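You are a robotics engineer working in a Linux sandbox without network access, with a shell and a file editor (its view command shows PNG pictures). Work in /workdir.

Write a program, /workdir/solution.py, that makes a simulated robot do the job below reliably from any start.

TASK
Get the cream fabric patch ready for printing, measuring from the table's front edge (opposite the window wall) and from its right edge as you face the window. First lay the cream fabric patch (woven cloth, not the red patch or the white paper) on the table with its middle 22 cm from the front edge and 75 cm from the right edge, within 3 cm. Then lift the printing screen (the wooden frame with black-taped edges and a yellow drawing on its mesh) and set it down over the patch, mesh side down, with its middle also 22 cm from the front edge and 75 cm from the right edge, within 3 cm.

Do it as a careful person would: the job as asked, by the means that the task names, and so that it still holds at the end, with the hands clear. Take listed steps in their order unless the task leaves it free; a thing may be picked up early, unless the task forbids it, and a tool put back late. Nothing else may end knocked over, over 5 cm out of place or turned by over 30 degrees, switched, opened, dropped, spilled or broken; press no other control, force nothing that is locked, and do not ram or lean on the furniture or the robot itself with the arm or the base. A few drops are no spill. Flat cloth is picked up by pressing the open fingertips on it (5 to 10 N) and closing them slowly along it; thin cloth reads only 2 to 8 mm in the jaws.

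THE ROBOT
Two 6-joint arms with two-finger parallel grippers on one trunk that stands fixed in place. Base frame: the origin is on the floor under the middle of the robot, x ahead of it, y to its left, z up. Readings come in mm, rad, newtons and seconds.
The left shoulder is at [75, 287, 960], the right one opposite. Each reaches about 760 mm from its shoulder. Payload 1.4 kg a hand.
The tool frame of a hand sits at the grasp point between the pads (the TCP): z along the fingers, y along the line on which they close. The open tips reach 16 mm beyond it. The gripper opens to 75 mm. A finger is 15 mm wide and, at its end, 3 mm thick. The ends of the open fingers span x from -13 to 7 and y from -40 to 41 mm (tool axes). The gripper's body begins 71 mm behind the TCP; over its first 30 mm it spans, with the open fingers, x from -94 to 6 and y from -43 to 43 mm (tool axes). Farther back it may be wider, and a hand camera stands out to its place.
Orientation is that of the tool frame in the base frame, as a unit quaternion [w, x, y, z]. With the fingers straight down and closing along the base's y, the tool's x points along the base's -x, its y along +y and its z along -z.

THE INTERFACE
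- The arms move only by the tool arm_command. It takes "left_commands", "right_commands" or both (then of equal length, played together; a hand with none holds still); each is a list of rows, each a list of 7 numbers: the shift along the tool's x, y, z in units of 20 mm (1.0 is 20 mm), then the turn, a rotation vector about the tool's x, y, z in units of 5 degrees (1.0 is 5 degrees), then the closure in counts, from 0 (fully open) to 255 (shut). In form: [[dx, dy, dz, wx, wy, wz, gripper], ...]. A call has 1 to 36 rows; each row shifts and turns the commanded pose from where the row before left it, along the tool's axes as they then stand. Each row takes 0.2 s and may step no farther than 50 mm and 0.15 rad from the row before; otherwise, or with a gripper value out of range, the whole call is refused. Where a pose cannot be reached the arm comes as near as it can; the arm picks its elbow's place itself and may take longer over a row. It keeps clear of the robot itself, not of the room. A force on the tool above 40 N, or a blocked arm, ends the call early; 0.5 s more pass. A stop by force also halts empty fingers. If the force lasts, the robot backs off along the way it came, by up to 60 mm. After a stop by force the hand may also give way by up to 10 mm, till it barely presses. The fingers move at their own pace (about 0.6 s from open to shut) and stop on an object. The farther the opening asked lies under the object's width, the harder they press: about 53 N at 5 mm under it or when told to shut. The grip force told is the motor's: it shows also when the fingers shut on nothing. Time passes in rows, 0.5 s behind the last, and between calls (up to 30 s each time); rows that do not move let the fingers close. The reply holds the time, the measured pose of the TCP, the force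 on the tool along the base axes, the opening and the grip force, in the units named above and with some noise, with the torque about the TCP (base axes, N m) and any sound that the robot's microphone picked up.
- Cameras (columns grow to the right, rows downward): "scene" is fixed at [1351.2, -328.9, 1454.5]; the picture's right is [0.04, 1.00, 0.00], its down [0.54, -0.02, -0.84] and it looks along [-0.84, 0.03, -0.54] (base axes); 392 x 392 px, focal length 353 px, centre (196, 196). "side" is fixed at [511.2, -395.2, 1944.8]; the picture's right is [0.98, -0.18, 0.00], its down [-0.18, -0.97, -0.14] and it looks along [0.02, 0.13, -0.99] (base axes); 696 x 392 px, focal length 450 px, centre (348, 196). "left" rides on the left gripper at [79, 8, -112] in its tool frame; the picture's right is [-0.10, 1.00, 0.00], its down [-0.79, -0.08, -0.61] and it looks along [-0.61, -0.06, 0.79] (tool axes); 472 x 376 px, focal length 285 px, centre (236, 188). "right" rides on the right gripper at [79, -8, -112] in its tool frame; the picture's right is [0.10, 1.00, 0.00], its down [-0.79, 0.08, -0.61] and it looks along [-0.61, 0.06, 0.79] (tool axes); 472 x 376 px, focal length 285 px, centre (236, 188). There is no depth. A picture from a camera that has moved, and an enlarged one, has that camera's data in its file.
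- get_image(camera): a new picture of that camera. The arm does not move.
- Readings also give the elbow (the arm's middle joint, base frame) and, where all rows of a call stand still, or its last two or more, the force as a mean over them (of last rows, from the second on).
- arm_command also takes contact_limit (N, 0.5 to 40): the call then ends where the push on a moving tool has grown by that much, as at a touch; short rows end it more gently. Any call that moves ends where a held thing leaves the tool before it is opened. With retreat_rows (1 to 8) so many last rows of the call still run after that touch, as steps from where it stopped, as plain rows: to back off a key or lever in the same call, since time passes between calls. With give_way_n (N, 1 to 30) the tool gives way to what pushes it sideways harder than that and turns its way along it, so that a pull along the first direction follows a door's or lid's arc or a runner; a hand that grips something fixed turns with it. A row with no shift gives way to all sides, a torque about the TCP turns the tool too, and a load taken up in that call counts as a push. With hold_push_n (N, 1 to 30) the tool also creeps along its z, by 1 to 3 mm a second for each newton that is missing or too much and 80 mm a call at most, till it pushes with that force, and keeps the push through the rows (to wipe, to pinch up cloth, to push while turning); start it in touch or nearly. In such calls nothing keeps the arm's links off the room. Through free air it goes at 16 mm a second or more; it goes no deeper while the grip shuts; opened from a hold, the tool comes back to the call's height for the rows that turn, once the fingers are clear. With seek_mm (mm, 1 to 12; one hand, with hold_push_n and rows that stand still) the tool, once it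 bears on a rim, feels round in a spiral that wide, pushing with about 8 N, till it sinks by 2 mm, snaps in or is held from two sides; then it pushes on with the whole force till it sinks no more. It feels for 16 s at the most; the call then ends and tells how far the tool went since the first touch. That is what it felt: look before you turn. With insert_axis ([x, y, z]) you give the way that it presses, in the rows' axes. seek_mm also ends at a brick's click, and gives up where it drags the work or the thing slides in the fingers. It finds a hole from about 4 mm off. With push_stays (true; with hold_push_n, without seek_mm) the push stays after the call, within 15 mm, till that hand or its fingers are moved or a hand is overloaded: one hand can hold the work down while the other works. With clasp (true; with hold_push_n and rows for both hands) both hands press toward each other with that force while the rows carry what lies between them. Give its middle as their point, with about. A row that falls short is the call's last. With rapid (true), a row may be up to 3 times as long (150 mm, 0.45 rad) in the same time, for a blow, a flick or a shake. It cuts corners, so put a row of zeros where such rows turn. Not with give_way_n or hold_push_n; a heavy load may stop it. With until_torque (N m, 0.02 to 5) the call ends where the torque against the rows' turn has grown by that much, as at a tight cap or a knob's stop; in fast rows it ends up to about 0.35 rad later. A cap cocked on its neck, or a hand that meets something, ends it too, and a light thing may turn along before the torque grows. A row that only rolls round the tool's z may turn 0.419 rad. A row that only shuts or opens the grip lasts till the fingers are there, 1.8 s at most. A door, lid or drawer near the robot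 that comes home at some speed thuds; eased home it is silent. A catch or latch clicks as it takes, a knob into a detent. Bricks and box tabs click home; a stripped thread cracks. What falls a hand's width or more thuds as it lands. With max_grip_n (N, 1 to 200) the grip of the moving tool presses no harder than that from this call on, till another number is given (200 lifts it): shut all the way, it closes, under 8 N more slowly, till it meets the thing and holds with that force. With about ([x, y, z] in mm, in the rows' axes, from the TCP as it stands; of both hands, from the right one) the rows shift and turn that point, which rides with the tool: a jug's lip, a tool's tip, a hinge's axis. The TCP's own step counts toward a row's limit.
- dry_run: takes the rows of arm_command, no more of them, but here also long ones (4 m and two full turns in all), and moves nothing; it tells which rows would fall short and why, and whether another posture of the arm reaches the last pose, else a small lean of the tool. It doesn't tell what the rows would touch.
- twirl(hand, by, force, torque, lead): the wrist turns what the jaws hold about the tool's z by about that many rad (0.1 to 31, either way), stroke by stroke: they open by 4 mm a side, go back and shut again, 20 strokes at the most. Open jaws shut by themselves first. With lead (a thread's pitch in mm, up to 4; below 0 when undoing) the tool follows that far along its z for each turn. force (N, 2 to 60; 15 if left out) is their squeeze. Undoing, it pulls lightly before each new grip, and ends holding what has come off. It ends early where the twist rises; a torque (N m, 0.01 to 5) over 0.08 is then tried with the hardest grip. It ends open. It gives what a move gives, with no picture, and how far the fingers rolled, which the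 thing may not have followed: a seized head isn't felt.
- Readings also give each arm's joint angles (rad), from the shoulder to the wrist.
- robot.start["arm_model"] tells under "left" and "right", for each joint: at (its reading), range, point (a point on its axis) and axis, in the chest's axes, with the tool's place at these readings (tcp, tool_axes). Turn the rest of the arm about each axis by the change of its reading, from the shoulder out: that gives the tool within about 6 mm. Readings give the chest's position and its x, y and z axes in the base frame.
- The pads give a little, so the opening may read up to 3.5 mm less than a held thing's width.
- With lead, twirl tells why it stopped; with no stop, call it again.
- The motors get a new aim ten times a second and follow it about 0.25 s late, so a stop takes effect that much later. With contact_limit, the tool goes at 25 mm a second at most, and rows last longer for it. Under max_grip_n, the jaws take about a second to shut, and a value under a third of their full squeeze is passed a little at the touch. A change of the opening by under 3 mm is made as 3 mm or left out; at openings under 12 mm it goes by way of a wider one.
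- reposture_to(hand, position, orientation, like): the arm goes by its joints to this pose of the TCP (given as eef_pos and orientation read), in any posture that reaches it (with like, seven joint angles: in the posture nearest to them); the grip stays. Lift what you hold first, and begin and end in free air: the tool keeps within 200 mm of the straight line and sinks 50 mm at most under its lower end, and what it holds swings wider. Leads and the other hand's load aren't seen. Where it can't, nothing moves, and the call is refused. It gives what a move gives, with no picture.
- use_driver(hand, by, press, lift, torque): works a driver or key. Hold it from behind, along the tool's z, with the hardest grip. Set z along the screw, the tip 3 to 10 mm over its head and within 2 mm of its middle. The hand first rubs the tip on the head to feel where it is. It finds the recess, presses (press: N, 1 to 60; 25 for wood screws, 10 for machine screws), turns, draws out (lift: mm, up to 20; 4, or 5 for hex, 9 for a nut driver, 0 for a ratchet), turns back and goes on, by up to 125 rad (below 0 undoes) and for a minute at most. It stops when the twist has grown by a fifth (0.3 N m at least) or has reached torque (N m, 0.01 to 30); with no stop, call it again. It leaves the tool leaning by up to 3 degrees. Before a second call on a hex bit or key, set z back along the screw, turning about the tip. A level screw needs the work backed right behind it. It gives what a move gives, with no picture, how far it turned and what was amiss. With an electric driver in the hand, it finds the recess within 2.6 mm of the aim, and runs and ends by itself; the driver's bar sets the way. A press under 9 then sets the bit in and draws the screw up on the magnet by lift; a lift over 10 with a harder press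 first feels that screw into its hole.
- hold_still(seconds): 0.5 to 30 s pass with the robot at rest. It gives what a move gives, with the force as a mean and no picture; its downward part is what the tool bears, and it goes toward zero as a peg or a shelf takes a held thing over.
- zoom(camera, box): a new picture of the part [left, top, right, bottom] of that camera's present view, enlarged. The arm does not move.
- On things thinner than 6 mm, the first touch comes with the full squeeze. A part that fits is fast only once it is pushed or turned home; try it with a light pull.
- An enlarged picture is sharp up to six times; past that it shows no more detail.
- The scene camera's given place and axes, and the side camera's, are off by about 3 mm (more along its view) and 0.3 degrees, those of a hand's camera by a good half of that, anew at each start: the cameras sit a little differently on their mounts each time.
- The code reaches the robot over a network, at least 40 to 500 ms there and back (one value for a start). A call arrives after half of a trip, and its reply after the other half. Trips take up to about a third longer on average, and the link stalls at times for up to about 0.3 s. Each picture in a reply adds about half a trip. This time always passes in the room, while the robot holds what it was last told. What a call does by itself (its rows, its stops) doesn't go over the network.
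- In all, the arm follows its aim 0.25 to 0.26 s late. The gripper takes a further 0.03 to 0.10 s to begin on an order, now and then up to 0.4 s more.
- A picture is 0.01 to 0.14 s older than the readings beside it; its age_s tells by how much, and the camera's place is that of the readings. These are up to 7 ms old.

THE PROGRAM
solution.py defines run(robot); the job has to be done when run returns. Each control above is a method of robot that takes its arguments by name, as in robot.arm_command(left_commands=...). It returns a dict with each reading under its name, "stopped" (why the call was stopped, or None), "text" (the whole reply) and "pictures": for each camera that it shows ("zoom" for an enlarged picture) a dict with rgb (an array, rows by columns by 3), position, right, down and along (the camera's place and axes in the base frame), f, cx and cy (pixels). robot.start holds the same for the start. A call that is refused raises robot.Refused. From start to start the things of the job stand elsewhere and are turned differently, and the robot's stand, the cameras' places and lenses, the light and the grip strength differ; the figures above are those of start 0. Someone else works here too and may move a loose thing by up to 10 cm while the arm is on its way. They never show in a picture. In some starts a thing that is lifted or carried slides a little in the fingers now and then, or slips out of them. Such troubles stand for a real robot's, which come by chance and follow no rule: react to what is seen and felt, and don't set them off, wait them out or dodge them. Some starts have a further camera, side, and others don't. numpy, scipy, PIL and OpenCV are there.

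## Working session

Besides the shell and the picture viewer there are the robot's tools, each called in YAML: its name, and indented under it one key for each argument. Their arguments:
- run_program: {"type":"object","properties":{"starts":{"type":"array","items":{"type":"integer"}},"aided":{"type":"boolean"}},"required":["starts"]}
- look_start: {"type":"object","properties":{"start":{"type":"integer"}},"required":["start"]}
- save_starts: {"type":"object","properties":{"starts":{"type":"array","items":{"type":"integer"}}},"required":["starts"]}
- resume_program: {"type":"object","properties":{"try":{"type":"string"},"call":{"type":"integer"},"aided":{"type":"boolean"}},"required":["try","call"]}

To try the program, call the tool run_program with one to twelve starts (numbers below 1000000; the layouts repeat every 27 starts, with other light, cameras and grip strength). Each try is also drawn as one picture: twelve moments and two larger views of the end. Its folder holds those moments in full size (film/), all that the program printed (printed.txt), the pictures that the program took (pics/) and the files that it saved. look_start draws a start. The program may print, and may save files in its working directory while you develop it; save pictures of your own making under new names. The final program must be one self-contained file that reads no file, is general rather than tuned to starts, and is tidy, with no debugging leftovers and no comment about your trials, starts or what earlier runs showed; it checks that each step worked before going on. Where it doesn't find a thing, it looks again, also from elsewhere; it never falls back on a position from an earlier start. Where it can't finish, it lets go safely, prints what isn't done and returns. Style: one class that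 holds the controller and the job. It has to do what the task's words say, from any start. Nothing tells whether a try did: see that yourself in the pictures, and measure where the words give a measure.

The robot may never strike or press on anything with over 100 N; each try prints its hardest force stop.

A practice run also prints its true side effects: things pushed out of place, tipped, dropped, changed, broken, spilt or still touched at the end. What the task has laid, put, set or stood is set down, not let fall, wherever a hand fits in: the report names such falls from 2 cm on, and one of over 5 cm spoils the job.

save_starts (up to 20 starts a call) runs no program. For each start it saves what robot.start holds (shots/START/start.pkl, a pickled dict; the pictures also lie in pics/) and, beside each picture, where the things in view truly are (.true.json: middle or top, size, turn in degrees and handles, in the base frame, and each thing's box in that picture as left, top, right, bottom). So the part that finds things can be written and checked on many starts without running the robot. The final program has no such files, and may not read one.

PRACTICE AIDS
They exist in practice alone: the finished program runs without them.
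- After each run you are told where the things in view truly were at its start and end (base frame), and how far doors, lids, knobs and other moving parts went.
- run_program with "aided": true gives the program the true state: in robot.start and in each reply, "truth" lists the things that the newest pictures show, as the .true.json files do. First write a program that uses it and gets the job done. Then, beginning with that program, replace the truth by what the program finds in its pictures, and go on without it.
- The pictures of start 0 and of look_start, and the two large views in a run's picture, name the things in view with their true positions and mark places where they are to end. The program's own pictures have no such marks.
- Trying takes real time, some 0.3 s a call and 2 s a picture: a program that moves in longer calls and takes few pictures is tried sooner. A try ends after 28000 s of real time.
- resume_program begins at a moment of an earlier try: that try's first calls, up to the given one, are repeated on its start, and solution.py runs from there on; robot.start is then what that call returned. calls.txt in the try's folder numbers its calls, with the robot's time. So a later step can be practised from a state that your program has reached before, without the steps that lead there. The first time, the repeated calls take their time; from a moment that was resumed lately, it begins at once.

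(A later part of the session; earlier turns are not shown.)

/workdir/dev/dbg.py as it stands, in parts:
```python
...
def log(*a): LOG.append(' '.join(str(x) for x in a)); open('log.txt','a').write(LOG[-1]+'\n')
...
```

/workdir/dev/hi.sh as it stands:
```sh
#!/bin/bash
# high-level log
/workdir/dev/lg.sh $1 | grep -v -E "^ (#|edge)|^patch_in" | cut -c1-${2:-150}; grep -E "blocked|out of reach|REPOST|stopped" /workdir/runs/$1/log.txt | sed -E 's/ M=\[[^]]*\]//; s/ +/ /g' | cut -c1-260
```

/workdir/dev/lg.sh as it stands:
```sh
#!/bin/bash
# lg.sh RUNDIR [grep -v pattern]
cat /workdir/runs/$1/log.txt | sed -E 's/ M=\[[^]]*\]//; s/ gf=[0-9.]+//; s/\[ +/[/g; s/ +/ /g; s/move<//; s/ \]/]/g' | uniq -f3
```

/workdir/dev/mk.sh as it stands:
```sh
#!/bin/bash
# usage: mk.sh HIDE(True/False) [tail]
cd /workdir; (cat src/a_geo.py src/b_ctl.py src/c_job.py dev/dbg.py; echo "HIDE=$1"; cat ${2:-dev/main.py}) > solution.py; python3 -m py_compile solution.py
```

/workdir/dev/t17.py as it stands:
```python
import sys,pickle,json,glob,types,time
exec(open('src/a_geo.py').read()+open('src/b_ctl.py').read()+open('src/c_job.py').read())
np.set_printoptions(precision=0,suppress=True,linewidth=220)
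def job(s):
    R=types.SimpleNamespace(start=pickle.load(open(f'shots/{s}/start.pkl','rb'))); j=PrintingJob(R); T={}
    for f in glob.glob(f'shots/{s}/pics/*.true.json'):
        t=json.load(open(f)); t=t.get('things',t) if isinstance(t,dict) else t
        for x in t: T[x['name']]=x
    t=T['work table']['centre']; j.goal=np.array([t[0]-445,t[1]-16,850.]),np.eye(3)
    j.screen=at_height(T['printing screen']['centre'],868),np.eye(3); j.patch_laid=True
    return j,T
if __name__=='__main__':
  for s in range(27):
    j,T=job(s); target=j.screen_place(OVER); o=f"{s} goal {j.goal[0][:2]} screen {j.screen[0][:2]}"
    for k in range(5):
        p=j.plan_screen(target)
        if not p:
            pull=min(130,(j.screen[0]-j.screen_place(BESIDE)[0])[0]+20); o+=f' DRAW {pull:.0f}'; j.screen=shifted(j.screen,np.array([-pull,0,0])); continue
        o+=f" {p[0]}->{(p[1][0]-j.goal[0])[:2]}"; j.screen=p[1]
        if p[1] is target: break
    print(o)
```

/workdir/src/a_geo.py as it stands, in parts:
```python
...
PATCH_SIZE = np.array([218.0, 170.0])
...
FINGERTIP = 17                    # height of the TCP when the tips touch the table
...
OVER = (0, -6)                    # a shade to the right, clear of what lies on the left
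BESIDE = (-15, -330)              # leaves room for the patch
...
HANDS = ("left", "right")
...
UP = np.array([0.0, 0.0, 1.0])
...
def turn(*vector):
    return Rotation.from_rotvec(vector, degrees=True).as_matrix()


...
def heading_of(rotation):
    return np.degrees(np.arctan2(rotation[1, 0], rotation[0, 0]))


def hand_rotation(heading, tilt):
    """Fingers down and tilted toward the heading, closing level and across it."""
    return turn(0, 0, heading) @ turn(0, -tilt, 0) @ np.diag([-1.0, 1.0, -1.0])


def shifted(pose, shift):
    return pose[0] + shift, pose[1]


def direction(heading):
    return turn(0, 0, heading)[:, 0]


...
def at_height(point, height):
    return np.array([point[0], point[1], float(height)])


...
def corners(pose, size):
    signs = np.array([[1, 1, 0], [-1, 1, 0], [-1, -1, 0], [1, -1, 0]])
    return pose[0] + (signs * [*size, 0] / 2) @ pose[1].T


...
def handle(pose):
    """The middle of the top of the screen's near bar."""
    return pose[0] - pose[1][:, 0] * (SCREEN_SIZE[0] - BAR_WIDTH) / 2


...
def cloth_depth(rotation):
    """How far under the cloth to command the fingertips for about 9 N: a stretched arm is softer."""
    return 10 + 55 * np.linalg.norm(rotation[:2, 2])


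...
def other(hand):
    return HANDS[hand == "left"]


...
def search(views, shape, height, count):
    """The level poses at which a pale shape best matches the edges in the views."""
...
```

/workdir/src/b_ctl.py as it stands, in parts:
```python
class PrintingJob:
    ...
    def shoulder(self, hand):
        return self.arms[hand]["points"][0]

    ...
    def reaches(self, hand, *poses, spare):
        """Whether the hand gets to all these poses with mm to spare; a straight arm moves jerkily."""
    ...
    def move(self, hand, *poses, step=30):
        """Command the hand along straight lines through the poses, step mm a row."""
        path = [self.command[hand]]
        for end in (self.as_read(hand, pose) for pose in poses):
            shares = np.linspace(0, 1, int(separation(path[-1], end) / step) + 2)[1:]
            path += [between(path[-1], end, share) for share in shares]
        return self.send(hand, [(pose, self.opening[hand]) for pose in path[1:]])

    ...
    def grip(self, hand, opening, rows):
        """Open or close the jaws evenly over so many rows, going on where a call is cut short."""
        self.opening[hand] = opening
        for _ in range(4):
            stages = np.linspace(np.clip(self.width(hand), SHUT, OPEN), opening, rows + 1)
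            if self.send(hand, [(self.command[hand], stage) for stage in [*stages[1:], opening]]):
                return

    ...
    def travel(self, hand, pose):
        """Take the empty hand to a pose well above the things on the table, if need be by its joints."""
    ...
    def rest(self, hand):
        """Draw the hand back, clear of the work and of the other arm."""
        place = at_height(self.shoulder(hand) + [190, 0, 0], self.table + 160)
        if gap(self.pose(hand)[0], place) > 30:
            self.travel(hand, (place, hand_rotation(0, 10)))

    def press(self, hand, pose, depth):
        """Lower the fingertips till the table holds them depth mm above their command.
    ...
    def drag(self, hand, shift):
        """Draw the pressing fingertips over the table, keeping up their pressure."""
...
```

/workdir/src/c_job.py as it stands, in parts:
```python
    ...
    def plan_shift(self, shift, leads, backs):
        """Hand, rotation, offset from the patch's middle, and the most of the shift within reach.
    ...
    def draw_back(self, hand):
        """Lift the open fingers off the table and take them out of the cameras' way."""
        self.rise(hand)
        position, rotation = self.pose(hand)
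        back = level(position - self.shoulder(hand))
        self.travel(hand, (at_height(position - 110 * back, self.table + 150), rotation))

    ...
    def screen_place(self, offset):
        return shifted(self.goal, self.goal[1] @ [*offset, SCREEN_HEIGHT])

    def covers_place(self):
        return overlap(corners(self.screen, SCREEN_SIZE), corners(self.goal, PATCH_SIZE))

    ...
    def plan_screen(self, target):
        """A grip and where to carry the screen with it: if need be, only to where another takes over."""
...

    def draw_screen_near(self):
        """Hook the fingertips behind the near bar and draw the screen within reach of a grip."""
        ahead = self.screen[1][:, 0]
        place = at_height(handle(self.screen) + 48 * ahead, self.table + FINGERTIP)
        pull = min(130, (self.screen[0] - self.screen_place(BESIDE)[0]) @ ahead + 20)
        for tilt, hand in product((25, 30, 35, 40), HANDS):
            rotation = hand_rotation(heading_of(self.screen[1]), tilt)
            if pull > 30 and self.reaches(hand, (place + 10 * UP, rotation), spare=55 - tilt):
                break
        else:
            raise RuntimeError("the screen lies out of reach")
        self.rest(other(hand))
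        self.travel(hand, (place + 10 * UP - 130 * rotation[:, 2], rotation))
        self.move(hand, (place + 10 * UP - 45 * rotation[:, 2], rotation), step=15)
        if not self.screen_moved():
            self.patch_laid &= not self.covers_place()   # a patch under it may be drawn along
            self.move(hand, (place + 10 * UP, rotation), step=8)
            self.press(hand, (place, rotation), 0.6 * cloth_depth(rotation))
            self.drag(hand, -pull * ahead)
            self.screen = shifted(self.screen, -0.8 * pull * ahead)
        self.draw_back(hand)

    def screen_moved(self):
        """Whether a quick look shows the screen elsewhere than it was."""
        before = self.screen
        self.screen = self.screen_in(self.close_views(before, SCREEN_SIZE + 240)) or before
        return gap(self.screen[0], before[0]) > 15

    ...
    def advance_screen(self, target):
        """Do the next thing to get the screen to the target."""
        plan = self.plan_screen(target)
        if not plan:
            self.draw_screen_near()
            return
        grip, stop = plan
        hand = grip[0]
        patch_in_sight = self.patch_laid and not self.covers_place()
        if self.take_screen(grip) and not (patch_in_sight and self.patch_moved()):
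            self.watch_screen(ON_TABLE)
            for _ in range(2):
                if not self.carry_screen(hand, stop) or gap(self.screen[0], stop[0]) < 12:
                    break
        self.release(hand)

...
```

```bash
cd /workdir && cat > dev/sum.py <<'E'
import sys,glob,re,numpy as np
for d in sorted(glob.glob(f'/workdir/runs/{sys.argv[1]}*')):
    try: L=open(d+'/log.txt').read().split('\n')
    except Exception: continue
    o=[]; 
    for l in L:
        if l.startswith('measure_goal'): o.append('goalerr'+re.sub(r'\s+',' ',l.split('err')[-1]))
        if l.startswith('plan_shift') and 'None' not in l: last=l.split()[1][0]+l.split()[3]
        if l.startswith('carry_patch'): o.append('C'+last)
        if l.startswith('slide_patch'): o.append('S'+last)
        if l.startswith('spread_patch'): o.append('SPREAD')
        if l.startswith('draw_screen_near'): o.append('DRAW')
        if l.startswith('plan_screen') and 'None' not in l: o.append(re.sub(r"[' ]",'',l[13:l.index(')')+1]))
        if l.startswith(('patch_moved: True','take_screen: False','carry_screen: False','FAILED')): o.append('!'+l[:19].replace(' ',''))
        if l.startswith('screen_moved') and l.endswith('True'): o.append('!screen_moved')
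        if l.startswith('carry_screen: True'): o.append('set')
        if l.startswith('calibrate') and 'False' in l: o.append('nocal')
        if l.startswith('find_patch') and ("'left'" in l or "'right'" in l): o.append('handlook')
        m=re.match(r'\s+#(\d+)\[.*?\] (\S+)',l)
        if m and 'out of reach' in l: o.append(f'short#{m[1]}{m[2].split("<")[-1]}')
        elif m and re.search('blocked|force|left the|slip',l): o.append(f'STOP#{m[1]}{m[2].split("<")[-1]}')
        if 'REPOSTURE' in l: o.append('repost')
    print(d.split('/')[-1][4:],' '.join(o))
E
python3 dev/sum.py 024; python3 dev/sum.py 022
```

```text
start38 goalerr [-0. -4. -2.5] Cr35 Sr30 (right,90,10) set
start51 goalerr [1.7 2.6 2.1] Cr30 (right,90,10) set
start56 goalerr [ 3. -1.9 1.6] Cl30 (right,90,10) STOP#55settle !carry_screen:False (right,90,10) STOP#83settle !carry_screen:False (right,90,10) set
start59 goalerr [-1.5 -1.6 1.6] Cl35 Sl35 (right,90,5) set (right,90,10) set
start61 goalerr [ 0.5 0.8 -3.7] Cl35 Sl35 Sl35 (right,90,10) STOP#92settle !carry_screen:False (right,90,30) set
start66 goalerr [-0.6 4.2 3.5] Cr35 (right,90,0) set
start74 goalerr [ 2.1 -1.9 -2.8] Cr35 (right,-90,0) set
start75 goalerr [-0.4 -2.8 4.1] Cl35 Sl35 Sl35 (right,90,10) set (right,90,25) set
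start76 goalerr [2.8 6.3 0.8] Cl35 Sr35 DRAW (right,90,10) set
start80 goalerr [-3.2 -1.4 -1. ] Cr35 (right,-90,30) set (right,90,10) set
start60 goalerr [-1. 0.4 -2.7] Cl35 Sr35 (right,-90,30) set (right,90,10) set
start61 goalerr [ 0.5 0.8 -3.7] Cl35 Cl35 Sl35 Sl35 (right,90,30) short#102settle short#104settle short#107settle set short#128rise !FAILEDTraceback(m short#131rise short#132rise
start62 goalerr [-1.3 0.8 -0.2] Cr35 Sr30 (right,90,10) set
start63 goalerr [1.4 2.2 2.1] Cl35 Sl30 (right,90,10) set
start64 goalerr [6.4 0.4 0.9] Cl30 Sl30 (right,90,10) set
start65 goalerr [ 4. 4.5 -0.6] Cr35 Sr35 (right,90,10) set
```

```bash
cd /workdir && dev/lg.sh 024_start56 | grep -v "^patch_in" | sed -n '/take_screen: True/,$p' | grep -v -E "zoom scene" | cut -c1-290 | head -60; echo; dev/lg.sh 024_start61 | grep -v "^patch_in" | grep -A14 -B4 "#92\[" | cut -c1-290;  dev/hi.sh 024_start59 | tail -24
```

```text
take_screen: True
patch_moved: False
watch_screen: [620.7 -327.6 869.4] [-0. -0. -0.5] err [0.7 0.4 1.4] true tilt 0 z [850.0, 868.0]
 #50[73.0] settle r p=[468.6 -325.9 870.1] dp=[-8.2 0.9 2.] dR=[-0.1 0.4 0.] F=[6. -0.4 -3.4] w=28.7 
 #51[74.8] settle r p=[465.9 -326. 889.3] dp=[-11. 0.8 4.7] dR=[0.2 2.6 -0.4] F=[4.8 0. -4.1] w=28.7 
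 #52[76.2] settle r p=[475.2 -327.1 897.] dp=[-9.5 0.6 -13.2] dR=[0.5 3.6 -0.2] F=[-4.7 1.1 -4.7] w=28.7 
watch_screen: [618.1 -328.7 903.4] [-0.1 -2.5 -1.1] err [0.1 0.3 1.4] true tilt 3 z [876.0, 909.0]
 #55[78.9] settle r p=[428.5 -327.6 915.3] dp=[-66.6 0.9 -1.4] dR=[0.2 2.1 0.7] F=[-0.3 1. 0.1] w=0.0 stopped in row 8 (right hand): the held thing left the tool; the commanded pose is now the measured one 
carry_screen: False
 #56[80.5] grip<release r p=[428.5 -327.6 915.3] dp=[0. 0. 0.] dR=[0.1 0.1 0.2] F=[0.4 1. 0.5] w=74.9 
find_screen: [578.9 -325.7 869.1] [0. 0. -0.7] err [0.9 0.3 1.1]
find_patch: [520.8 25.3 852.6] [0. 0. -7.2] err [1.8 -1.7 1.6] area 0.96 by ['scene', 'side'] true [519.0, 27.0, 851.0] open 1.0 top 859.0
plan_screen: ('right', 90, 10) stop [523. 30.1 869.6] cpu 0.1
 #61[83.4] travel r p=[368.8 -320.7 964.7] dp=[-59.7 6.9 49.4] dR=[0.3 7.6 -0.3] F=[-4. -0.3 -4.4] w=74.9 
 #62[85.2] take_screen r p=[435.8 -324.4 916.] dp=[65.7 -4.8 -52.] dR=[-0.1 0.4 0.1] F=[-4.9 0.5 0.1] w=74.9 
screen_moved: [578.8 -325.6 869.3] [0. 0. -0.7] err [0.8 0.4 1.3] False
 #65 get_image right patch [519.0, 27.0, 851.0] open 1.0 top 859.0 yaw -8 screen [578.0, -326.0, 859.0] yaw -1.0 tilt 0 z [850.0, 868.0]
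 #66[89.2] press r p=[436. -325.8 867.1] dp=[-3.9 -1.8 -45.9] dR=[-0. -0.5 0.1] F=[1.9 0. 7.1] w=74.9 
 #67[90.2] take_screen r p=[435.5 -324.6 867.8] dp=[0.9 2. 13.5] dR=[-0.1 -0.4 0.1] F=[-0.4 1.3 1.1] w=74.9 
 #68[92.4] grip<take_screen r p=[435.3 -324.7 867.8] dp=[0.6 -0.8 4.7] dR=[-0.1 -0.4 0.1] F=[-2.3 0.9 1.8] w=28.7 
 #69[93.4] take_screen r p=[435.1 -324.5 868.3] dp=[0.4 -0.6 5.2] dR=[-0.1 -0.4 0.1] F=[2.3 -1.1 -0.5] w=28.7 
 #70[94.2] take_screen r p=[435.1 -324.5 868.3] dp=[-0.2 0.2 0.5] dR=[0. -0. -0.] F=[1. 0.3 -0.7] w=28.7 
take_screen: True
patch_moved: False
watch_screen: [579.4 -325.7 869.3] [0. -0. -0.7] err [0.4 0.3 1.3] true tilt 0 z [850.0, 868.0]
 #75[97.1] settle r p=[424.3 -324.6 871.9] dp=[-10.8 -0.1 3.6] dR=[-0.1 0.8 -0.3] F=[-0.8 0.3 -4.3] w=28.4 
 #76[99.1] settle r p=[425.4 -323.9 890.9] dp=[-9.8 0.6 6.1] dR=[0.2 2. -0.2] F=[2.1 0.4 -4.9] w=28.4 
 #77[100.3] settle r p=[434.3 -323.2 896.9] dp=[-11.7 1.2 -12.] dR=[0.2 4. -0.3] F=[-3. 0.8 -6.8] w=28.4 
watch_screen: [577.2 -326.3 904.1] [0. -2.8 -1.] err [0.2 0.7 2.1] true tilt 3 z [876.0, 910.0]
 #80[102.4] settle r p=[383.5 -323.8 902.1] dp=[-72.3 1.2 -12.] dR=[0.4 7.8 0.3] F=[6.2 -0.3 -2.7] w=28.4 
watch_screen: [526.5 -321.8 905.4] [0.1 -1.3 0.1] err [0.5 0.2 1.4] true tilt 1 z [882.0, 908.0]
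 #83[104.1] settle r p=[395.1 -286.8 911.2] dp=[-4.7 39.1 -3.2] dR=[0.5 1.1 -0.] F=[-0.6 -1.5 0.4] w=0.0 stopped in row 5 (right hand): the held thing left the tool; the commanded pose is now the measured one 
carry_screen: False
 #84[105.7] grip<release r p=[395. -287. 911.1] dp=[-0.1 -0.2 -0.1] dR=[0. 0. -0.2] F=[-1.3 -1.4 -0.5] w=74.9 
find_screen: [525.9 -314.7 869.4] [0. 0. -0.] err [0.9 1.3 1.4]
find_patch: [520.8 25.3 852.6] [0. 0. -7.2] err [1.8 -1.7 1.6] area 0.96 by ['scene', 'side'] true [519.0, 27.0, 851.0] open 1.0 top 859.0
plan_screen: ('right', 90, 10) stop [523. 30.1 869.6] cpu 0.1
 #89[108.9] travel r p=[318.7 -309.6 967.2] dp=[-76.4 -22.8 56.] dR=[-0.4 5.4 -0.6] F=[1.5 0.6 0.] w=74.9 
 #90[110.7] take_screen r p=[384.7 -314.5 913.3] dp=[67.7 -3. -55.] dR=[-0.3 0.1 0.] F=[-5.6 1.3 -1.2] w=74.9 
screen_moved: [525.8 -314.8 869.3] [0. 0. -0.] err [0.8 1.2 1.3] False
 #93 get_image right patch [519.0, 27.0, 851.0] open 1.0 top 859.0 yaw -8 screen [525.0, -316.0, 859.0] yaw 0.0 tilt 0 z [850.0, 868.0]
 #94[114.8] press r p=[380.4 -317.7 867.8] dp=[-6.5 -3. -45.5] dR=[-0.4 -0.9 -1.7] F=[3.8 0.1 8.3] w=74.9 
 #95[115.8] take_screen r p=[380.3 -315.9 868.1] dp=[3.2 1.5 13.8] dR=[-0.4 -0.9 0.3] F=[0.8 0. 1.8] w=74.9 
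 #96[118.0] grip<take_screen r p=[379.6 -315.9 867.9] dp=[2.4 -1.2 4.1] dR=[-0.3 -0.8 0.4] F=[-1.1 -0.8 2.1] w=28.7 
 #97[119.0] take_screen r p=[379.5 -316.3 868.2] dp=[2.3 -1.6 4.4] dR=[-0.3 -0.8 0.4] F=[0.4 0.2 0.8] w=28.7 
 #98[119.8] take_screen r p=[379.1 -316.6 868.1] dp=[-0.5 -0.7 0.2] dR=[0. -0. -0.] F=[0.3 -0.1 0.8] w=28.7 
take_screen: True
patch_moved: False
watch_screen: [523.3 -315.7 869.3] [0. -0. -0.6] err [0.3 0.3 1.3] true tilt 0 z [850.0, 868.0]
 #103[122.6] settle r p=[366.1 -316.4 873.1] dp=[-13.4 -0.1 4.9] dR=[-0.1 1. -0.4] F=[3.1 -0.3 -3.] w=28.7 
 #104[124.6] settle r p=[371.6 -316.6 891.3] dp=[-8. -0.3 6.6] dR=[0.2 1.6 -0.5] F=[-4.3 1.1 -6.2] w=28.7 
 #105[125.8] settle r p=[376.6 -315.9 894.6] dp=[-16. 0.6 -12.9] dR=[0.3 4.7 -0.4] F=[-1.3 -0.4 -4.6] w=28.7 
watch_screen: [519.2 -317.1 901.7] [0. -2.5 -1.4] err [0.2 0.9 1.7] true tilt 3 z [874.0, 907.0]
 #108[127.2] settle r p=[382.5 -317.3 902.4] dp=[-17.7 -0.8 -9.6] dR=[0.4 7. 0.2] F=[-4.1 1.1 -5.2] w=28.4 
watch_screen: [525.4 -314.7 905.9] [0. -1.9 -0.5] err [0.4 1.3 1.9] true tilt 2 z [880.0, 910.0]
 #111[130.5] settle r p=[379.5 -209.2 899.2] dp=[-22.8 108.7 -14.6] dR=[0.4 6.8 -0.3] F=[-6.8 -2.6 -4.8] w=28.4 
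watch_screen: [522.7 -210.2 896.5] [-0.4 0.3 0.1] err [0.7 0.8 1.5] true tilt 0 z [875.0, 897.0]
 #114[134.0] settle r p=[383.3 -83.3 899.3] dp=[-15.6 120.9 -10.9] dR=[-0. 4.4 -0.5] F=[-6. -5. -5.3] w=28.4 
watch_screen: [528.9 -87.4 895.9] [-1.1 0.1 0.3] err [0.9 0.6 0.9] true tilt 1 z [873.0, 899.0]
 #117[137.4] settle r p=[380.8 35.3 899.8] dp=[-17.9 113.5 -10.7] dR=[0.4 4.3 -0.5] F=[-9.3 -9.9 -6.8] w=28.4 

watch_screen: [540.4 -406.1 895.9] [0.4 -1.7 -0.6] err [0.4 2.9 -3.1] true tilt 2 z [876.0, 905.0]
 #89[124.2] settle r p=[409. -409.1 898.9] dp=[-15.8 1.7 -9.5] dR=[0.8 5.7 0.1] F=[-7.9 2.5 -4.7] w=28.6 
 #90 zoom scene patch [618.0, 41.0, 851.0] open 1.0 top 859.0 yaw 16 screen [544.0, -408.0, 898.0] yaw 0.0 tilt 2 z [884.0, 912.0]
watch_screen: [545.2 -405.4 903.3] [0.3 -1.6 0.4] err [1.2 2.6 -3.7] true tilt 2 z [884.0, 912.0]
 #92[127.4] settle r p=[454.3 -359.3 907.] dp=[26.9 53.3 -1.8] dR=[0.1 0. -0.] F=[0.8 0. 0.5] w=0.0 stopped in row 7 (right hand): the held thing left the tool; the commanded pose is now the measured one 
carry_screen: False
 #93[129.5] grip<release r p=[454.2 -359.8 906.9] dp=[-0.1 -0.5 -0.1] dR=[0. 0. -0.1] F=[-0.4 0.4 0.] w=75.0 
 #94 zoom scene patch [618.0, 41.0, 851.0] open 1.0 top 859.0 yaw 16 screen [565.0, -381.0, 859.0] yaw 0.0 tilt 0 z [850.0, 868.0]
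find_screen: [565.8 -377.8 864.1] [0. 0. -0.2] err [0.8 3.2 -3.9]
 #96 zoom scene patch [618.0, 41.0, 851.0] open 1.0 top 859.0 yaw 16 screen [565.0, -381.0, 859.0] yaw 0.0 tilt 0 z [850.0, 868.0]
find_patch: [620.9 42.7 847.3] [0. 0. 16.6] err [2.9 1.7 -3.7] area 0.95 by ['scene', 'side'] true [618.0, 41.0, 851.0] open 1.0 top 859.0
plan_screen: ('right', 90, 30) stop [620.5 32.8 864.3] cpu 0.1
 #98[133.8] travel r p=[358.3 -362.4 958.6] dp=[-96. -3.1 51.6] dR=[20.8 8.7 -1.4] F=[3.5 -0.7 -0.7] w=75.0 
 #99[135.7] take_screen r p=[424.2 -378.6 910.9] dp=[65.9 -15.8 -52.2] dR=[-0.4 0.1 0.] F=[-6.2 1.9 -1.4] w=75.0 
 #100 zoom scene patch [618.0, 41.0, 851.0] open 1.0 top 859.0 yaw 16 screen [565.0, -381.0, 859.0] yaw 0.0 tilt 0 z [850.0, 868.0]
screen_moved: [565.8 -378.1 864.3] [0. 0. -0.3] err [0.8 2.9 -3.7] False
 #102 get_image right patch [618.0, 41.0, 851.0] open 1.0 top 859.0 yaw 16 screen [565.0, -381.0, 859.0] yaw 0.0 tilt 0 z [850.0, 868.0]
 #103[140.2] press r p=[428.9 -384.7 861.9] dp=[2.1 -7.5 -46.2] dR=[-0.3 -0.9 -0.7] F=[-1.1 2.1 4.6] w=74.8 
 #104[141.3] take_screen r p=[428.9 -381.5 862.6] dp=[2.3 3.6 13.3] dR=[-0.2 -0.8 -0.2] F=[2.6 -3.9 2.8] w=74.8 
watch_screen: [603.8 -490. 900.2] [0.4 -2.4 -0.2] err [-4.2 1. 1.2] true tilt 2 z [873.0, 906.0]
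watch_screen: [557.9 -489.3 904.9] [0.2 -1.1 0.1] err [-4.1 1.7 1.9] true tilt 1 z [882.0, 907.0]
watch_screen: [551.7 -350.3 902.5] [-0.8 -0.4 -0.] err [-3.3 1.7 1.5] true tilt 1 z [880.0, 904.0]
watch_screen: [555.4 -344.3 894.3] [-0.4 -0.9 -0.1] err [-3.6 1.7 2.3] true tilt 1 z [871.0, 896.0]
watch_screen: [561. -343. 869.6] [0. -0. -0.] err [-4. 2. 1.6] true tilt 0 z [850.0, 868.0]
carry_screen: True
find_screen: [561.6 -343.2 870.2] [0. 0. 0.] err [-3.4 1.8 2.2]
find_patch: [564.8 -9.5 852.6] [0. 0. -3.7] err [-2.2 -1.5 1.6] area 0.97 by ['scene', 'side'] true [567.0, -8.0, 851.0] open 1.0 top 859.0
plan_screen: ('right', 90, 10) stop [568.5 -19.6 869.6] cpu 0.1
screen_moved: [561.7 -343.3 870.3] [0. 0. 0.] err [-3.3 1.7 2.3] False
take_screen: True
patch_moved: False
watch_screen: [561.5 -343.1 870.3] [0. -0. -0.] err [-3.5 1.9 2.3] true tilt 0 z [850.0, 868.0]
watch_screen: [558.4 -342.3 902.6] [0.5 -2.8 -0.2] err [-3.6 1.7 1.6] true tilt 3 z [875.0, 909.0]
watch_screen: [566.2 -342.9 912.6] [0.1 -2.4 0.3] err [-3.8 2.1 1.6] true tilt 2 z [887.0, 917.0]
watch_screen: [563.7 -241.1 897.7] [-0.6 0.5 0.1] err [-3.3 1.9 2.7] true tilt 1 z [872.0, 901.0]
watch_screen: [570.1 -125.9 899.4] [-0.5 -0.2 -0.2] err [-3.9 2.1 2.4] true tilt 1 z [876.0, 899.0]
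watch_screen: [569.4 -18.6 896.1] [-0.7 -0.2 0.2] err [-3.6 2.4 3.1] true tilt 1 z [872.0, 897.0]
watch_screen: [566.3 -19.7 880.7] [-0.8 0.5 0.2] err [-3.7 2.3 2.7] true tilt 1 z [854.0, 883.0]
watch_screen: [571.4 -16.3 869.6] [-0. -0. -0.5] err [-3.6 3.7 -0.4] true tilt 1 z [850.0, 872.0]
carry_screen: True
find_screen: [571.2 -17.7 872.] [0. 0. -0.1] err [-3.8 2.3 3.]
screen_moved: [571.5 -17.7 872.2] [0. 0. -0.1] err [-3.5 2.3 3.2] False
END 176.5
```

```bash
cd /workdir && for d in shots/*; do [ -f $d/pics/000_side.png ] || echo -n "$d noside; "; done; ls shots | wc -l; cat > dev/t18.py <<'E'
import sys; sys.path.insert(0,'dev')
from t17 import *
rng=np.random.default_rng(int(sys.argv[1])); from collections import Counter; C=Counter()
for s in range(27):
    j,T=job(s); s0=j.screen; p0=at_height(T['fabric patch']['centre'],851)
    for k in range(4):
        d=100*direction(rng.uniform(0,360)); j.screen=s0[0]+d,turn(0,0,rng.uniform(-20,20)); j.patch_laid=True
        target=j.screen_place(OVER); o=f"{s} goal {j.goal[0][:2]} screen {j.screen[0][:2]} {heading_of(j.screen[1]):.0f}"; key=[]
        for k in range(6):
            p=j.plan_screen(target)
            if not p:
                ahead=j.screen[1][:,0]; place=at_height(handle(j.screen)+48*ahead,867); pull=min(130,(j.screen[0]-j.screen_place(BESIDE)[0])@ahead+20)
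                if not(pull>30 and any(j.reaches(h,(place+10*UP,hand_rotation(heading_of(j.screen[1]),t)),spare=55-t) for t in(25,30,35,40) for h in HANDS)): key.append('FAIL'); break
                key.append('draw'); j.screen=shifted(j.screen,-pull*ahead); continue
            key.append(p[0][0][0]+str(p[0][1])); j.screen=p[1]
            if p[1] is target: break
        C[' '.join(key)]+=1
        if 'FAIL' in key: print(o,key)
        j.patch=p0+100*direction(rng.uniform(0,360)),turn(0,0,rng.uniform(-25,20)); o=f"{s} goal {j.goal[0][:2]} patch {j.patch[0][:2]}"; key=[]; pinch=True
        for k in range(8):
            j.outline=corners(j.patch,PATCH_SIZE); shift=at_height(j.goal[0]-j.patch[0],0)
            if np.linalg.norm(shift)<5: break
            if pinch and np.linalg.norm(shift)>60 and (p:=j.plan_shift(shift,(50,40),(0,15))): pinch=False; key.append('C')
            elif p:=j.plan_shift(shift,(0,),(0,20,40,60,80)): key.append('S')
            else: key.append('FAIL'); break
            j.patch=shifted(j.patch,p[3])
        C[''.join(key)]+=1
        if 'FAIL' in key: print(o,key)
print(C)
E
(OMP_NUM_THREADS=1 python3 dev/t18.py 0 > /tmp/o0 & OMP_NUM_THREADS=1 python3 dev/t18.py 1 > /tmp/o1; wait); cat /tmp/o0 /tmp/o1
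```

```text
80
6 goal [620. -62.] screen [ 779. -415.] 9 ['FAIL']
12 goal [570. -62.] screen [ 726. -520.] 11 ['FAIL']
22 goal [570. -12.] screen [ 753. -469.] 3 ['FAIL']
22 goal [570. -12.] screen [ 799. -335.] -19 ['FAIL']
26 goal [570. -62.] screen [ 672. -593.] 16 ['FAIL']
Counter({'C': 65, 'r90': 43, 'CS': 41, 'r-90 r90': 37, 'draw r90': 14, 'r90 r90': 7, 'FAIL': 5, 'draw r-90 r90': 2, 'S': 2})
6 goal [620. -62.] screen [ 782. -442.] -10 ['FAIL']
12 goal [570. -62.] screen [ 690. -601.] 9 ['FAIL']
22 goal [570. -12.] screen [ 759. -466.] -18 ['FAIL']
22 goal [570. -12.] screen [ 798. -425.] 7 ['FAIL']
26 goal [570. -62.] screen [ 754. -500.] 9 ['FAIL']
Counter({'C': 68, 'r90': 58, 'CS': 38, 'r-90 r90': 28, 'r90 r90': 11, 'draw r90': 6, 'FAIL': 5, 'S': 2})
```

```bash
cd /workdir && python3 - <<'E'
def sub(s,a,b,n=1):
    assert s.count(a)==n,(a,s.count(a))
    return s.replace(a,b)
s=open('src/c_job.py').read()
a=s.index("    def draw_screen_near"); b=s.index("    def screen_moved")
s=s[:a]+'''    def plan_hook(self):
        """Hand, its pose just inside the near bar, and how far to draw the screen from there."""
        ahead, across, _ = self.screen[1].T
        pull = min(130, (self.screen[0] - self.screen_place(BESIDE)[0]) @ ahead + 20)
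        for aside, tilt, hand in product((0, 40, 80, 115), (25, 30, 35, 40), HANDS):
            nearest = np.clip((self.shoulder(hand) - self.screen[0]) @ across, -aside, aside)
            place = handle(self.screen) + 48 * ahead + nearest * across
            pose = at_height(place, self.table + FINGERTIP), hand_rotation(heading_of(self.screen[1]), tilt)
            if pull > 30 and self.reaches(hand, shifted(pose, 10 * UP), spare=50 - tilt):
                # Drawn off its middle the screen turns, so it is drawn less far.
                return hand, pose, -min(pull, 130 - 0.7 * aside) * ahead
        raise RuntimeError("the screen lies out of reach")

    def draw_screen_near(self, hand, pose, shift):
        """Hook the fingertips behind the near bar and draw the screen within reach of a grip."""
        self.rest(other(hand))
        above, fingers = shifted(pose, 10 * UP), pose[1][:, 2]
        self.travel(hand, shifted(above, -130 * fingers))
        self.move(hand, shifted(above, -45 * fingers), step=15)
        if not self.screen_moved():
            self.patch_laid &= not self.covers_place()   # a patch under it may be drawn along
            self.move(hand, above, step=8)
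            self.press(hand, pose, 0.6 * cloth_depth(pose[1]))
            self.drag(hand, shift)
            self.screen = shifted(self.screen, 0.8 * shift)
        self.draw_back(hand)

'''+s[b:]
s=sub(s,"            self.draw_screen_near()\n","            self.draw_screen_near(*self.plan_hook())\n")
open('src/c_job.py','w').write(s)
s=open('dev/t18.py').read()
a=s.index("                ahead=j.screen"); b=s.index("            key.append(p[0][0][0]")
s=s[:a]+'''                try: h,_,sh=j.plan_hook()
                except RuntimeError: key.append('FAIL'); break
                key.append(f'draw'); j.screen=shifted(j.screen,sh); continue
'''+s[b:]
open('dev/t18.py','w').write(s)
E
(OMP_NUM_THREADS=1 python3 dev/t18.py 0 > /tmp/o0 & OMP_NUM_THREADS=1 python3 dev/t18.py 1 > /tmp/o1; wait); cat /tmp/o0 /tmp/o1; dev/mk.sh True
```

```text
Counter({'C': 65, 'r90': 43, 'CS': 41, 'r-90 r90': 37, 'draw r90': 14, 'r90 r90': 7, 'draw r-90 r90': 4, 'S': 2, 'draw draw r-90': 1, 'draw r90 r90': 1, 'draw draw r90': 1})
6 goal [620. -62.] screen [ 782. -442.] -10 ['FAIL']
22 goal [570. -12.] screen [ 798. -425.] 7 ['FAIL']
Counter({'C': 68, 'r90': 58, 'CS': 38, 'r-90 r90': 28, 'r90 r90': 11, 'draw r90': 7, 'S': 2, 'FAIL': 2, 'draw r-90 r90': 2})
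```

run_program:
  starts: [56,38,8,51,10,55,1008,43]
  aided: true

```text
start 56: the program ran to its end; ended at 143 s after 90 calls; force stops 0; side effects: none; picture: runs/025_start56/film.png
truly, at the start (base frame, mm): fabric patch middle [451.0, 221.0, 851.0], its own corners [[337.0, 140.0, 851.0], [555.0, 129.0, 851.0], [564.0, 299.0, 851.0], [346.0, 309.0, 851.0]], 100% lying open; work table middle [965.0, 54.0, 425.0], turned -90.0 degrees; printing screen middle [622.0, -327.0, 859.0], turned -90.0 degrees; long tape strip middle [639.0, 385.0, 857.0], its own corners [[609.0, 523.0, 860.0], [622.0, 249.0, 883.0], [669.0, 249.0, 874.0], [657.0, 524.0, 864.0]], 100% lying open
truly, at the end (base frame, mm): fabric patch middle [520.0, 39.0, 850.0], its own corners [[420.0, -56.0, 850.0], [631.0, -39.0, 850.0], [622.0, 131.0, 850.0], [404.0, 111.0, 850.0]], 100% lying open; work table middle [965.0, 54.0, 425.0], turned -90.0 degrees; printing screen middle [516.0, 32.0, 860.0], turned -91.0 degrees; long tape strip middle [639.0, 385.0, 857.0], its own corners [[609.0, 523.0, 860.0], [622.0, 249.0, 883.0], [669.0, 249.0, 874.0], [657.0, 524.0, 864.0]], 100% lying open

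start 38: the program ran to its end; ended at 120 s after 79 calls; force stops 0; side effects: none; picture: runs/025_start38/film.png
truly, at the start (base frame, mm): fabric patch middle [501.0, 171.0, 851.0], its own corners [[387.0, 90.0, 851.0], [605.0, 79.0, 851.0], [614.0, 249.0, 851.0], [396.0, 259.0, 851.0]], 100% lying open; work table middle [1015.0, 4.0, 425.0], turned -90.0 degrees; printing screen middle [482.0, -329.0, 859.0], turned -90.0 degrees
truly, at the end (base frame, mm): fabric patch middle [569.0, -13.0, 850.0], its own corners [[458.0, -97.0, 850.0], [671.0, -102.0, 850.0], [680.0, 67.0, 850.0], [462.0, 72.0, 850.0]], 100% lying open; work table middle [1015.0, 4.0, 425.0], turned -90.0 degrees; printing screen middle [569.0, -25.0, 860.0], turned -89.0 degrees

start 8: the program ran to its end; ended at 116 s after 73 calls; force stops 0; side effects: none; picture: runs/025_start8/film.png
truly, at the start (base frame, mm): fabric patch middle [451.0, 121.0, 851.0], its own corners [[337.0, 40.0, 851.0], [555.0, 29.0, 851.0], [564.0, 199.0, 851.0], [346.0, 209.0, 851.0]], 100% lying open; work table middle [965.0, -46.0, 425.0], turned -90.0 degrees; printing screen middle [556.0, -426.0, 859.0], turned -90.0 degrees
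truly, at the end (base frame, mm): fabric patch middle [526.0, -66.0, 850.0], its own corners [[414.0, -147.0, 850.0], [624.0, -157.0, 850.0], [640.0, 12.0, 850.0], [422.0, 22.0, 850.0]], 100% lying open; work table middle [965.0, -46.0, 425.0], turned -90.0 degrees; printing screen middle [524.0, -77.0, 860.0], turned -90.0 degrees; long tape strip middle [639.0, 285.0, 857.0], its own corners [[609.0, 423.0, 860.0], [622.0, 149.0, 883.0], [669.0, 149.0, 874.0], [657.0, 424.0, 864.0]], 100% lying open

start 51: the program ran to its end; ended at 129 s after 73 calls; force stops 0; side effects: none; picture: runs/025_start51/film.png
truly, at the start (base frame, mm): fabric patch middle [451.0, 121.0, 851.0], its own corners [[337.0, 40.0, 851.0], [555.0, 29.0, 851.0], [564.0, 199.0, 851.0], [346.0, 209.0, 851.0]], 100% lying open; work table middle [965.0, -46.0, 425.0], turned -90.0 degrees; printing screen middle [537.0, -367.0, 859.0], turned -90.0 degrees
truly, at the end (base frame, mm): fabric patch middle [524.0, -66.0, 850.0], its own corners [[414.0, -151.0, 850.0], [625.0, -155.0, 850.0], [636.0, 15.0, 850.0], [417.0, 19.0, 850.0]], 100% lying open; work table middle [965.0, -46.0, 425.0], turned -90.0 degrees; printing screen middle [524.0, -68.0, 860.0], turned -89.0 degrees; long tape strip middle [639.0, 286.0, 859.0], its own corners [[609.0, 423.0, 860.0], [623.0, 151.0, 891.0], [670.0, 150.0, 880.0], [657.0, 424.0, 864.0]], 100% lying open

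start 10: the program ran to its end; ended at 119 s after 79 calls; force stops 0; side effects: none; picture: runs/025_start10/film.png
truly, at the start (base frame, mm): fabric patch middle [451.0, 221.0, 851.0], its own corners [[337.0, 140.0, 851.0], [555.0, 129.0, 851.0], [564.0, 299.0, 851.0], [346.0, 309.0, 851.0]], 100% lying open; work table middle [965.0, 54.0, 425.0], turned -90.0 degrees; printing screen middle [575.0, -351.0, 859.0], turned -90.0 degrees; long tape strip middle [639.0, 385.0, 857.0], its own corners [[609.0, 523.0, 860.0], [622.0, 249.0, 883.0], [669.0, 249.0, 874.0], [657.0, 524.0, 864.0]], 100% lying open
truly, at the end (base frame, mm): fabric patch middle [527.0, 45.0, 850.0], its own corners [[420.0, -42.0, 850.0], [632.0, -41.0, 850.0], [634.0, 128.0, 850.0], [417.0, 128.0, 850.0]], 100% lying open; work table middle [965.0, 54.0, 425.0], turned -90.0 degrees; printing screen middle [526.0, 36.0, 860.0], turned -90.0 degrees; long tape strip middle [639.0, 391.0, 858.0], its own corners [[611.0, 529.0, 860.0], [621.0, 255.0, 886.0], [668.0, 255.0, 877.0], [659.0, 530.0, 864.0]], 100% lying open

start 55: the program ran to its end; ended at 113 s after 74 calls; force stops 0; side effects: none; picture: runs/025_start55/film.png
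truly, at the start (base frame, mm): fabric patch middle [501.0, 171.0, 851.0], its own corners [[387.0, 90.0, 851.0], [605.0, 79.0, 851.0], [614.0, 249.0, 851.0], [396.0, 259.0, 851.0]], 100% lying open; work table middle [1015.0, 4.0, 425.0], turned -90.0 degrees; printing screen middle [493.0, -386.0, 859.0], turned -90.0 degrees
truly, at the end (base frame, mm): fabric patch middle [575.0, -9.0, 850.0], its own corners [[463.0, -90.0, 850.0], [675.0, -101.0, 850.0], [687.0, 68.0, 851.0], [470.0, 78.0, 851.0]], 100% lying open; work table middle [1015.0, 4.0, 425.0], turned -90.0 degrees; printing screen middle [574.0, -26.0, 860.0], turned -91.0 degrees

start 1008: the program ran to its end; ended at 117 s after 59 calls; force stops 0; side effects: none; picture: runs/025_start1008/film.png
truly, at the start (base frame, mm): fabric patch middle [451.0, 171.0, 851.0], its own corners [[337.0, 90.0, 851.0], [555.0, 79.0, 851.0], [564.0, 249.0, 851.0], [346.0, 259.0, 851.0]], 100% lying open; work table middle [965.0, 4.0, 425.0], turned -90.0 degrees; printing screen middle [635.0, -431.0, 859.0], turned -90.0 degrees
truly, at the end (base frame, mm): fabric patch middle [519.0, -21.0, 850.0], its own corners [[409.0, -106.0, 850.0], [620.0, -108.0, 850.0], [629.0, 61.0, 850.0], [411.0, 63.0, 850.0]], 100% lying open; work table middle [965.0, 4.0, 425.0], turned -90.0 degrees; printing screen middle [521.0, -17.0, 860.0], turned -89.0 degrees; long tape strip middle [639.0, 336.0, 859.0], its own corners [[609.0, 473.0, 860.0], [623.0, 201.0, 890.0], [670.0, 201.0, 880.0], [657.0, 475.0, 864.0]], 100% lying open

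start 43: the program ran to its end; ended at 133 s after 89 calls; force stops 0; side effects: none; picture: runs/025_start43/film.png
truly, at the start (base frame, mm): fabric patch middle [501.0, 221.0, 851.0], its own corners [[387.0, 140.0, 851.0], [605.0, 129.0, 851.0], [614.0, 299.0, 851.0], [396.0, 309.0, 851.0]], 100% lying open; work table middle [1015.0, 54.0, 425.0], turned -90.0 degrees; printing screen middle [546.0, -308.0, 859.0], turned -90.0 degrees
truly, at the end (base frame, mm): fabric patch middle [577.0, 42.0, 850.0], its own corners [[469.0, -45.0, 850.0], [682.0, -45.0, 850.0], [686.0, 125.0, 850.0], [469.0, 124.0, 850.0]], 100% lying open; work table middle [1015.0, 54.0, 425.0], turned -90.0 degrees; printing screen middle [576.0, 31.0, 860.0], turned -90.0 degrees
```

```bash
cd /workdir && python3 dev/sum.py 025
```

```text
start10 goalerr [ 2.6 11.5 2.6] Cl30 (right,90,15) STOP#46settle !carry_screen:False (right,90,15) set
start1008 goalerr [-6.1 -2.9 4.9] Cr35 (right,90,0) set
start38 goalerr [-1. -3. -4.4] Cr35 Sr30 (right,90,10) set
start43 goalerr [10.4 -3.4 1.5] Cl35 Sl35 (right,90,15) !carry_screen:False (right,90,15) set
start51 goalerr [6.5 3.4 1. ] Cr30 (right,90,10) set
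start55 goalerr [ 5.3 -2. -1.9] Cl35 Sl35 (right,90,10) set
start56 goalerr [ 2.2 -0.8 0.9] !patch_moved:True Cl25 !patch_moved:True Cl25 Cl30 Cl25 (right,90,10) set
start8 goalerr [ 4.3 -9.3 -0.9] Cr35 Sr25 (right,90,10) set
```

```bash
cd /workdir && dev/lg.sh 025_start56 | sed -n '/measure_goal/,/plan_screen/p' | grep -E "^(find_patch|patch_in|patch_moved|carry|calib)|grip<|zoom" | grep -v "^ #.*zoom.*xx" | sed -E 's/ screen \[.*//' | cut -c1-150 | head -50; echo; dev/lg.sh 025_start43 | grep -B9 -A5 "carry_screen: False" | cut -c1-200
```

```text
 #8 zoom scene patch [451.0, 221.0, 851.0] open 1.0 top 851.0 yaw -3
 #9 zoom scene patch [451.0, 221.0, 851.0] open 1.0 top 851.0 yaw -3
patch_in: [456.2 214.1 851.9] m 0.94
find_patch: [456.2 214.1 851.9] [0. 0. -1.] err [5.2 -6.9 0.9] area 1.06 by ['scene'] true [451.0, 221.0, 851.0] open 1.0 top 851.0
 #12 zoom scene patch [451.0, 221.0, 851.0] open 1.0 top 851.0 yaw -3
patch_in: [458.7 219.9 851.9] m 1.00
find_patch: [458.7 219.9 851.9] [0. 0. -4.3] err [7.7 -1.1 0.9] area 0.98 by ['scene'] true [451.0, 221.0, 851.0] open 1.0 top 851.0
calibrate: left True skew [1. 3.5 -2.1] d [14.4 8.7 -6.8]
 #15 zoom scene patch [451.0, 221.0, 851.0] open 1.0 top 851.0 yaw -3
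patch_in: [488.3 186.3 851.9] m 0.90
patch_moved: True
carry_patch: 
 #18 zoom scene patch [451.0, 221.0, 851.0] open 1.0 top 851.0 yaw -3
 #19 zoom scene patch [451.0, 221.0, 851.0] open 1.0 top 851.0 yaw -3
patch_in: [459.1 221.3 851.9] m 1.00
find_patch: [459.1 221.3 851.9] [0. 0. -5.4] err [8.1 0.3 0.9] area 0.97 by ['scene'] true [451.0, 221.0, 851.0] open 1.0 top 851.0
 #21 zoom scene patch [451.0, 221.0, 851.0] open 1.0 top 851.0 yaw -3
patch_in: [456.6 220.7 851.9] m 1.00
find_patch: [456.6 220.7 851.9] [0. 0. -4.8] err [5.6 -0.3 0.9] area 1.00 by ['scene'] true [451.0, 221.0, 851.0] open 1.0 top 851.0
calibrate: left True skew [1.7 1.8 -2.1] d [5.1 7.3 -11.1]
 #24 zoom scene patch [451.0, 221.0, 851.0] open 1.0 top 851.0 yaw -3
patch_in: [488.3 186.3 851.9] m 0.90
patch_moved: True
carry_patch: 
 #27 zoom scene patch [451.0, 221.0, 851.0] open 1.0 top 851.0 yaw -3
 #28 zoom scene patch [451.0, 221.0, 851.0] open 1.0 top 851.0 yaw -3
patch_in: [456.2 220.1 851.9] m 0.97
find_patch: [456.2 220.1 851.9] [0. 0. -4.3] err [5.2 -0.9 0.9] area 1.00 by ['scene'] true [451.0, 221.0, 851.0] open 1.0 top 851.0
 #30 zoom scene patch [451.0, 221.0, 851.0] open 1.0 top 851.0 yaw -3
patch_in: [459. 219.8 851.9] m 0.98
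find_patch: [459. 219.8 851.9] [0. 0. -4.4] err [8. -1.2 0.9] area 0.99 by ['scene'] true [451.0, 221.0, 851.0] open 1.0 top 851.0
calibrate: left True skew [1.2 3.2 -1.9] d [10.7 5.5 -6.9]
 #33 zoom scene patch [451.0, 221.0, 851.0] open 1.0 top 851.0 yaw -3
patch_in: False m 0.00
patch_moved: False
 #35[46.5] grip<carry_patch l p=[487.6 168.8 868.] dp=[28.9 -15.2 36.6] dR=[-3.7 -7.8 -1.] F=[-0.2 -0.4 8.4] w=0.0 
 #36[50.9] grip<carry_patch l p=[494. 174.6 869.7] dp=[35.3 -9.4 38.3] dR=[-3.1 -9.1 0.3] F=[0.8 1.1 8.4] w=74.9 
carry_patch: 
 #39 zoom scene patch [462.0, 206.0, 851.0] open 1.0 top 854.0 yaw 3
 #40 zoom scene patch [462.0, 206.0, 851.0] open 1.0 top 854.0 yaw 3
patch_in: [468.6 205.9 851.9] m 1.00
find_patch: [468.6 205.9 851.9] [0. 0. 0.7] err [6.6 -0.1 0.9] area 0.97 by ['scene'] true [462.0, 206.0, 851.0] open 1.0 top 854.0
 #42 zoom scene patch [462.0, 206.0, 851.0] open 1.0 top 854.0 yaw 3
patch_in: [468.6 206. 851.9] m 1.00
find_patch: [468.6 206. 851.9] [0. 0. 0.6] err [6.6 0. 0.9] area 0.97 by ['scene'] true [462.0, 206.0, 851.0] open 1.0 top 854.0
calibrate: left True skew [1.8 3.1 -1.2] d [8.4 4.1 -5.9]
 #45 zoom scene patch [462.0, 206.0, 851.0] open 1.0 top 854.0 yaw 3
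patch_in: [471.1 199.4 851.9] m 1.00
patch_moved: False
 #47[70.3] grip<carry_patch l p=[498. 153.9 868.] dp=[29.8 -14.6 39.] dR=[-3.9 -8.1 -0.9] F=[-1.1 -0.2 8.3] w=2.3 

 #53 zoom scene patch [576.0, 42.0, 851.0] open 1.0 top 857.0 yaw 0 screen [545.0, -309.0, 891.0] yaw 0.0 tilt 3 z [875.0, 907.0]
watch_screen: [549.7 -310.2 902.5] [-0.2 -2.8 -0.2] err [4.7 -1.2 2.5] true tilt 3 z [875.0, 907.0]
 #54[87.2] settle r p=[414.3 -309.1 907.2] dp=[-17.1 1.8 -7.5] dR=[0.5 7.2 -0.7] F=[-7.5 -0.4 -4.6] w=28.5 
 #55 zoom scene patch [576.0, 42.0, 851.0] open 1.0 top 857.0 yaw 0 screen [550.0, -308.0, 899.0] yaw 0.0 tilt 2 z [885.0, 913.0]
watch_screen: [554.2 -309.8 911.] [-0.1 -2.1 -0.1] err [4.2 -1.8 3.] true tilt 2 z [885.0, 913.0]
 #56[90.3] settle r p=[420.3 -200.4 898.1] dp=[-12.7 110. -19.1] dR=[0.5 7.4 -0.4] F=[-5.3 -1.3 -3.6] w=28.3 
 #57 zoom scene patch [576.0, 42.0, 851.0] open 1.0 top 857.0 yaw 0 screen [557.0, -202.0, 877.0] yaw 0.0 tilt 2 z [860.0, 893.0]
watch_screen: [562.9 -202.1 889.4] [0.8 1. 0.4] err [5.9 -0.1 3.4] true tilt 2 z [860.0, 893.0]
 #58[93.4] settle r p=[431. -80.9 905.4] dp=[-8.8 116.2 -3.9] dR=[-0.9 3.8 -0.6] F=[-7.9 -5.6 -2.5] w=18.4 
carry_screen: False
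 #59[95.4] grip<release r p=[445. -76.7 911.9] dp=[-2.5 0.8 -3.] dR=[-0.1 0.5 0.1] F=[2.9 1.4 -0.8] w=75.0 
 #60 zoom scene patch [576.0, 42.0, 851.0] open 1.0 top 851.0 yaw 0 screen [586.0, -85.0, 860.0] yaw -1.0 tilt 0 z [850.0, 869.0]
find_screen: [589.5 -86.2 869.3] [0. 0. -0.4] err [3.5 -1.2 0.3]
plan_screen: ('right', 90, 15) stop [580.3 28.6 869.5] cpu 0.1
 #61[97.4] travel r p=[390.5 -115.3 966.4] dp=[-57. -37.8 51.5] dR=[0.8 5.2 0.7] F=[-0.8 0. -1.7] w=75.0 
```

```bash
cd /workdir && python3 - <<'E'
import glob,re
for d in sorted(glob.glob('runs/02[245]_*')):
    o=''
    for l in open(d+'/log.txt'):
        if l.startswith('take_screen: True'): o+=' |'
        m=re.match(r'watch_screen: \[.*?\] \[\s*(\S+)\s+(\S+).*z \[(\d+)\.0, (\d+)',l)
        if m and int(m[3])>851: o+=f" {int(m[3])-850}/{int(m[4])-868}"
    print(d[5:],o[:150])
E
```

```text
022_start60  | 25/38 33/40 29/33 26/34 | 28/46 34/41 18/27 25/42 22/38 11/20
022_start61  | 15/25 15/26 16/32 19/31 14/26 9/13
022_start62  | 27/37 31/39 26/33 29/33 24/35 18/27
022_start63  | 27/40 35/44 24/28 26/40 24/33 19/21
022_start64  | 28/46 26/31 29/36 26/34 26/30 16/25
022_start65  | 23/39 33/44 28/31 27/29 25/29 9/14
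024_start38  | 23/39 34/44 26/32 25/30 10/32 19/22
024_start51  | 25/37 29/38 31/35 26/33 16/24
024_start56  | 26/41 | 26/42 32/40 | 24/39 30/42 25/29 23/31 24/29 11/16
024_start59  | 23/38 32/39 30/36 21/28 | 25/41 37/49 22/33 26/31 22/29 4/15
024_start61  | 26/37 34/44 | 25/38 34/48 16/26 21/33 19/29 7/15
024_start66  | 24/44 31/37 27/39 32/48 27/34 28/31 12/23
024_start74  | 24/37 35/46 24/30 27/36 5/37 15/24
024_start75  | 22/36 40/56 18/27 13/17 | 24/34 39/51 22/25 29/35 26/29 17/19
024_start76  | 23/39 27/34 33/41 32/38 26/27
024_start80  | 25/40 35/44 30/34 21/25 | 28/43 34/45 20/26 29/33 24/29 10/16
025_start10  | 25/41 24/33 26/37 | 26/42 34/46 25/29 25/32 5/15
025_start1008  | 26/49 36/42 26/44 26/43 22/35 2/12
025_start38  | 24/43 33/42 27/33 25/29 18/29 6/22
025_start43  | 25/39 35/45 10/25 | 22/42 35/50 29/35
025_start51  | 26/40 35/47 23/30 25/31 15/22
025_start55  | 27/45 33/39 22/30 26/31 21/27 9/20
025_start56  | 25/41 34/44 25/29 16/30 19/29
025_start8  | 27/39 32/42 25/32 29/33 21/27 13/20
```

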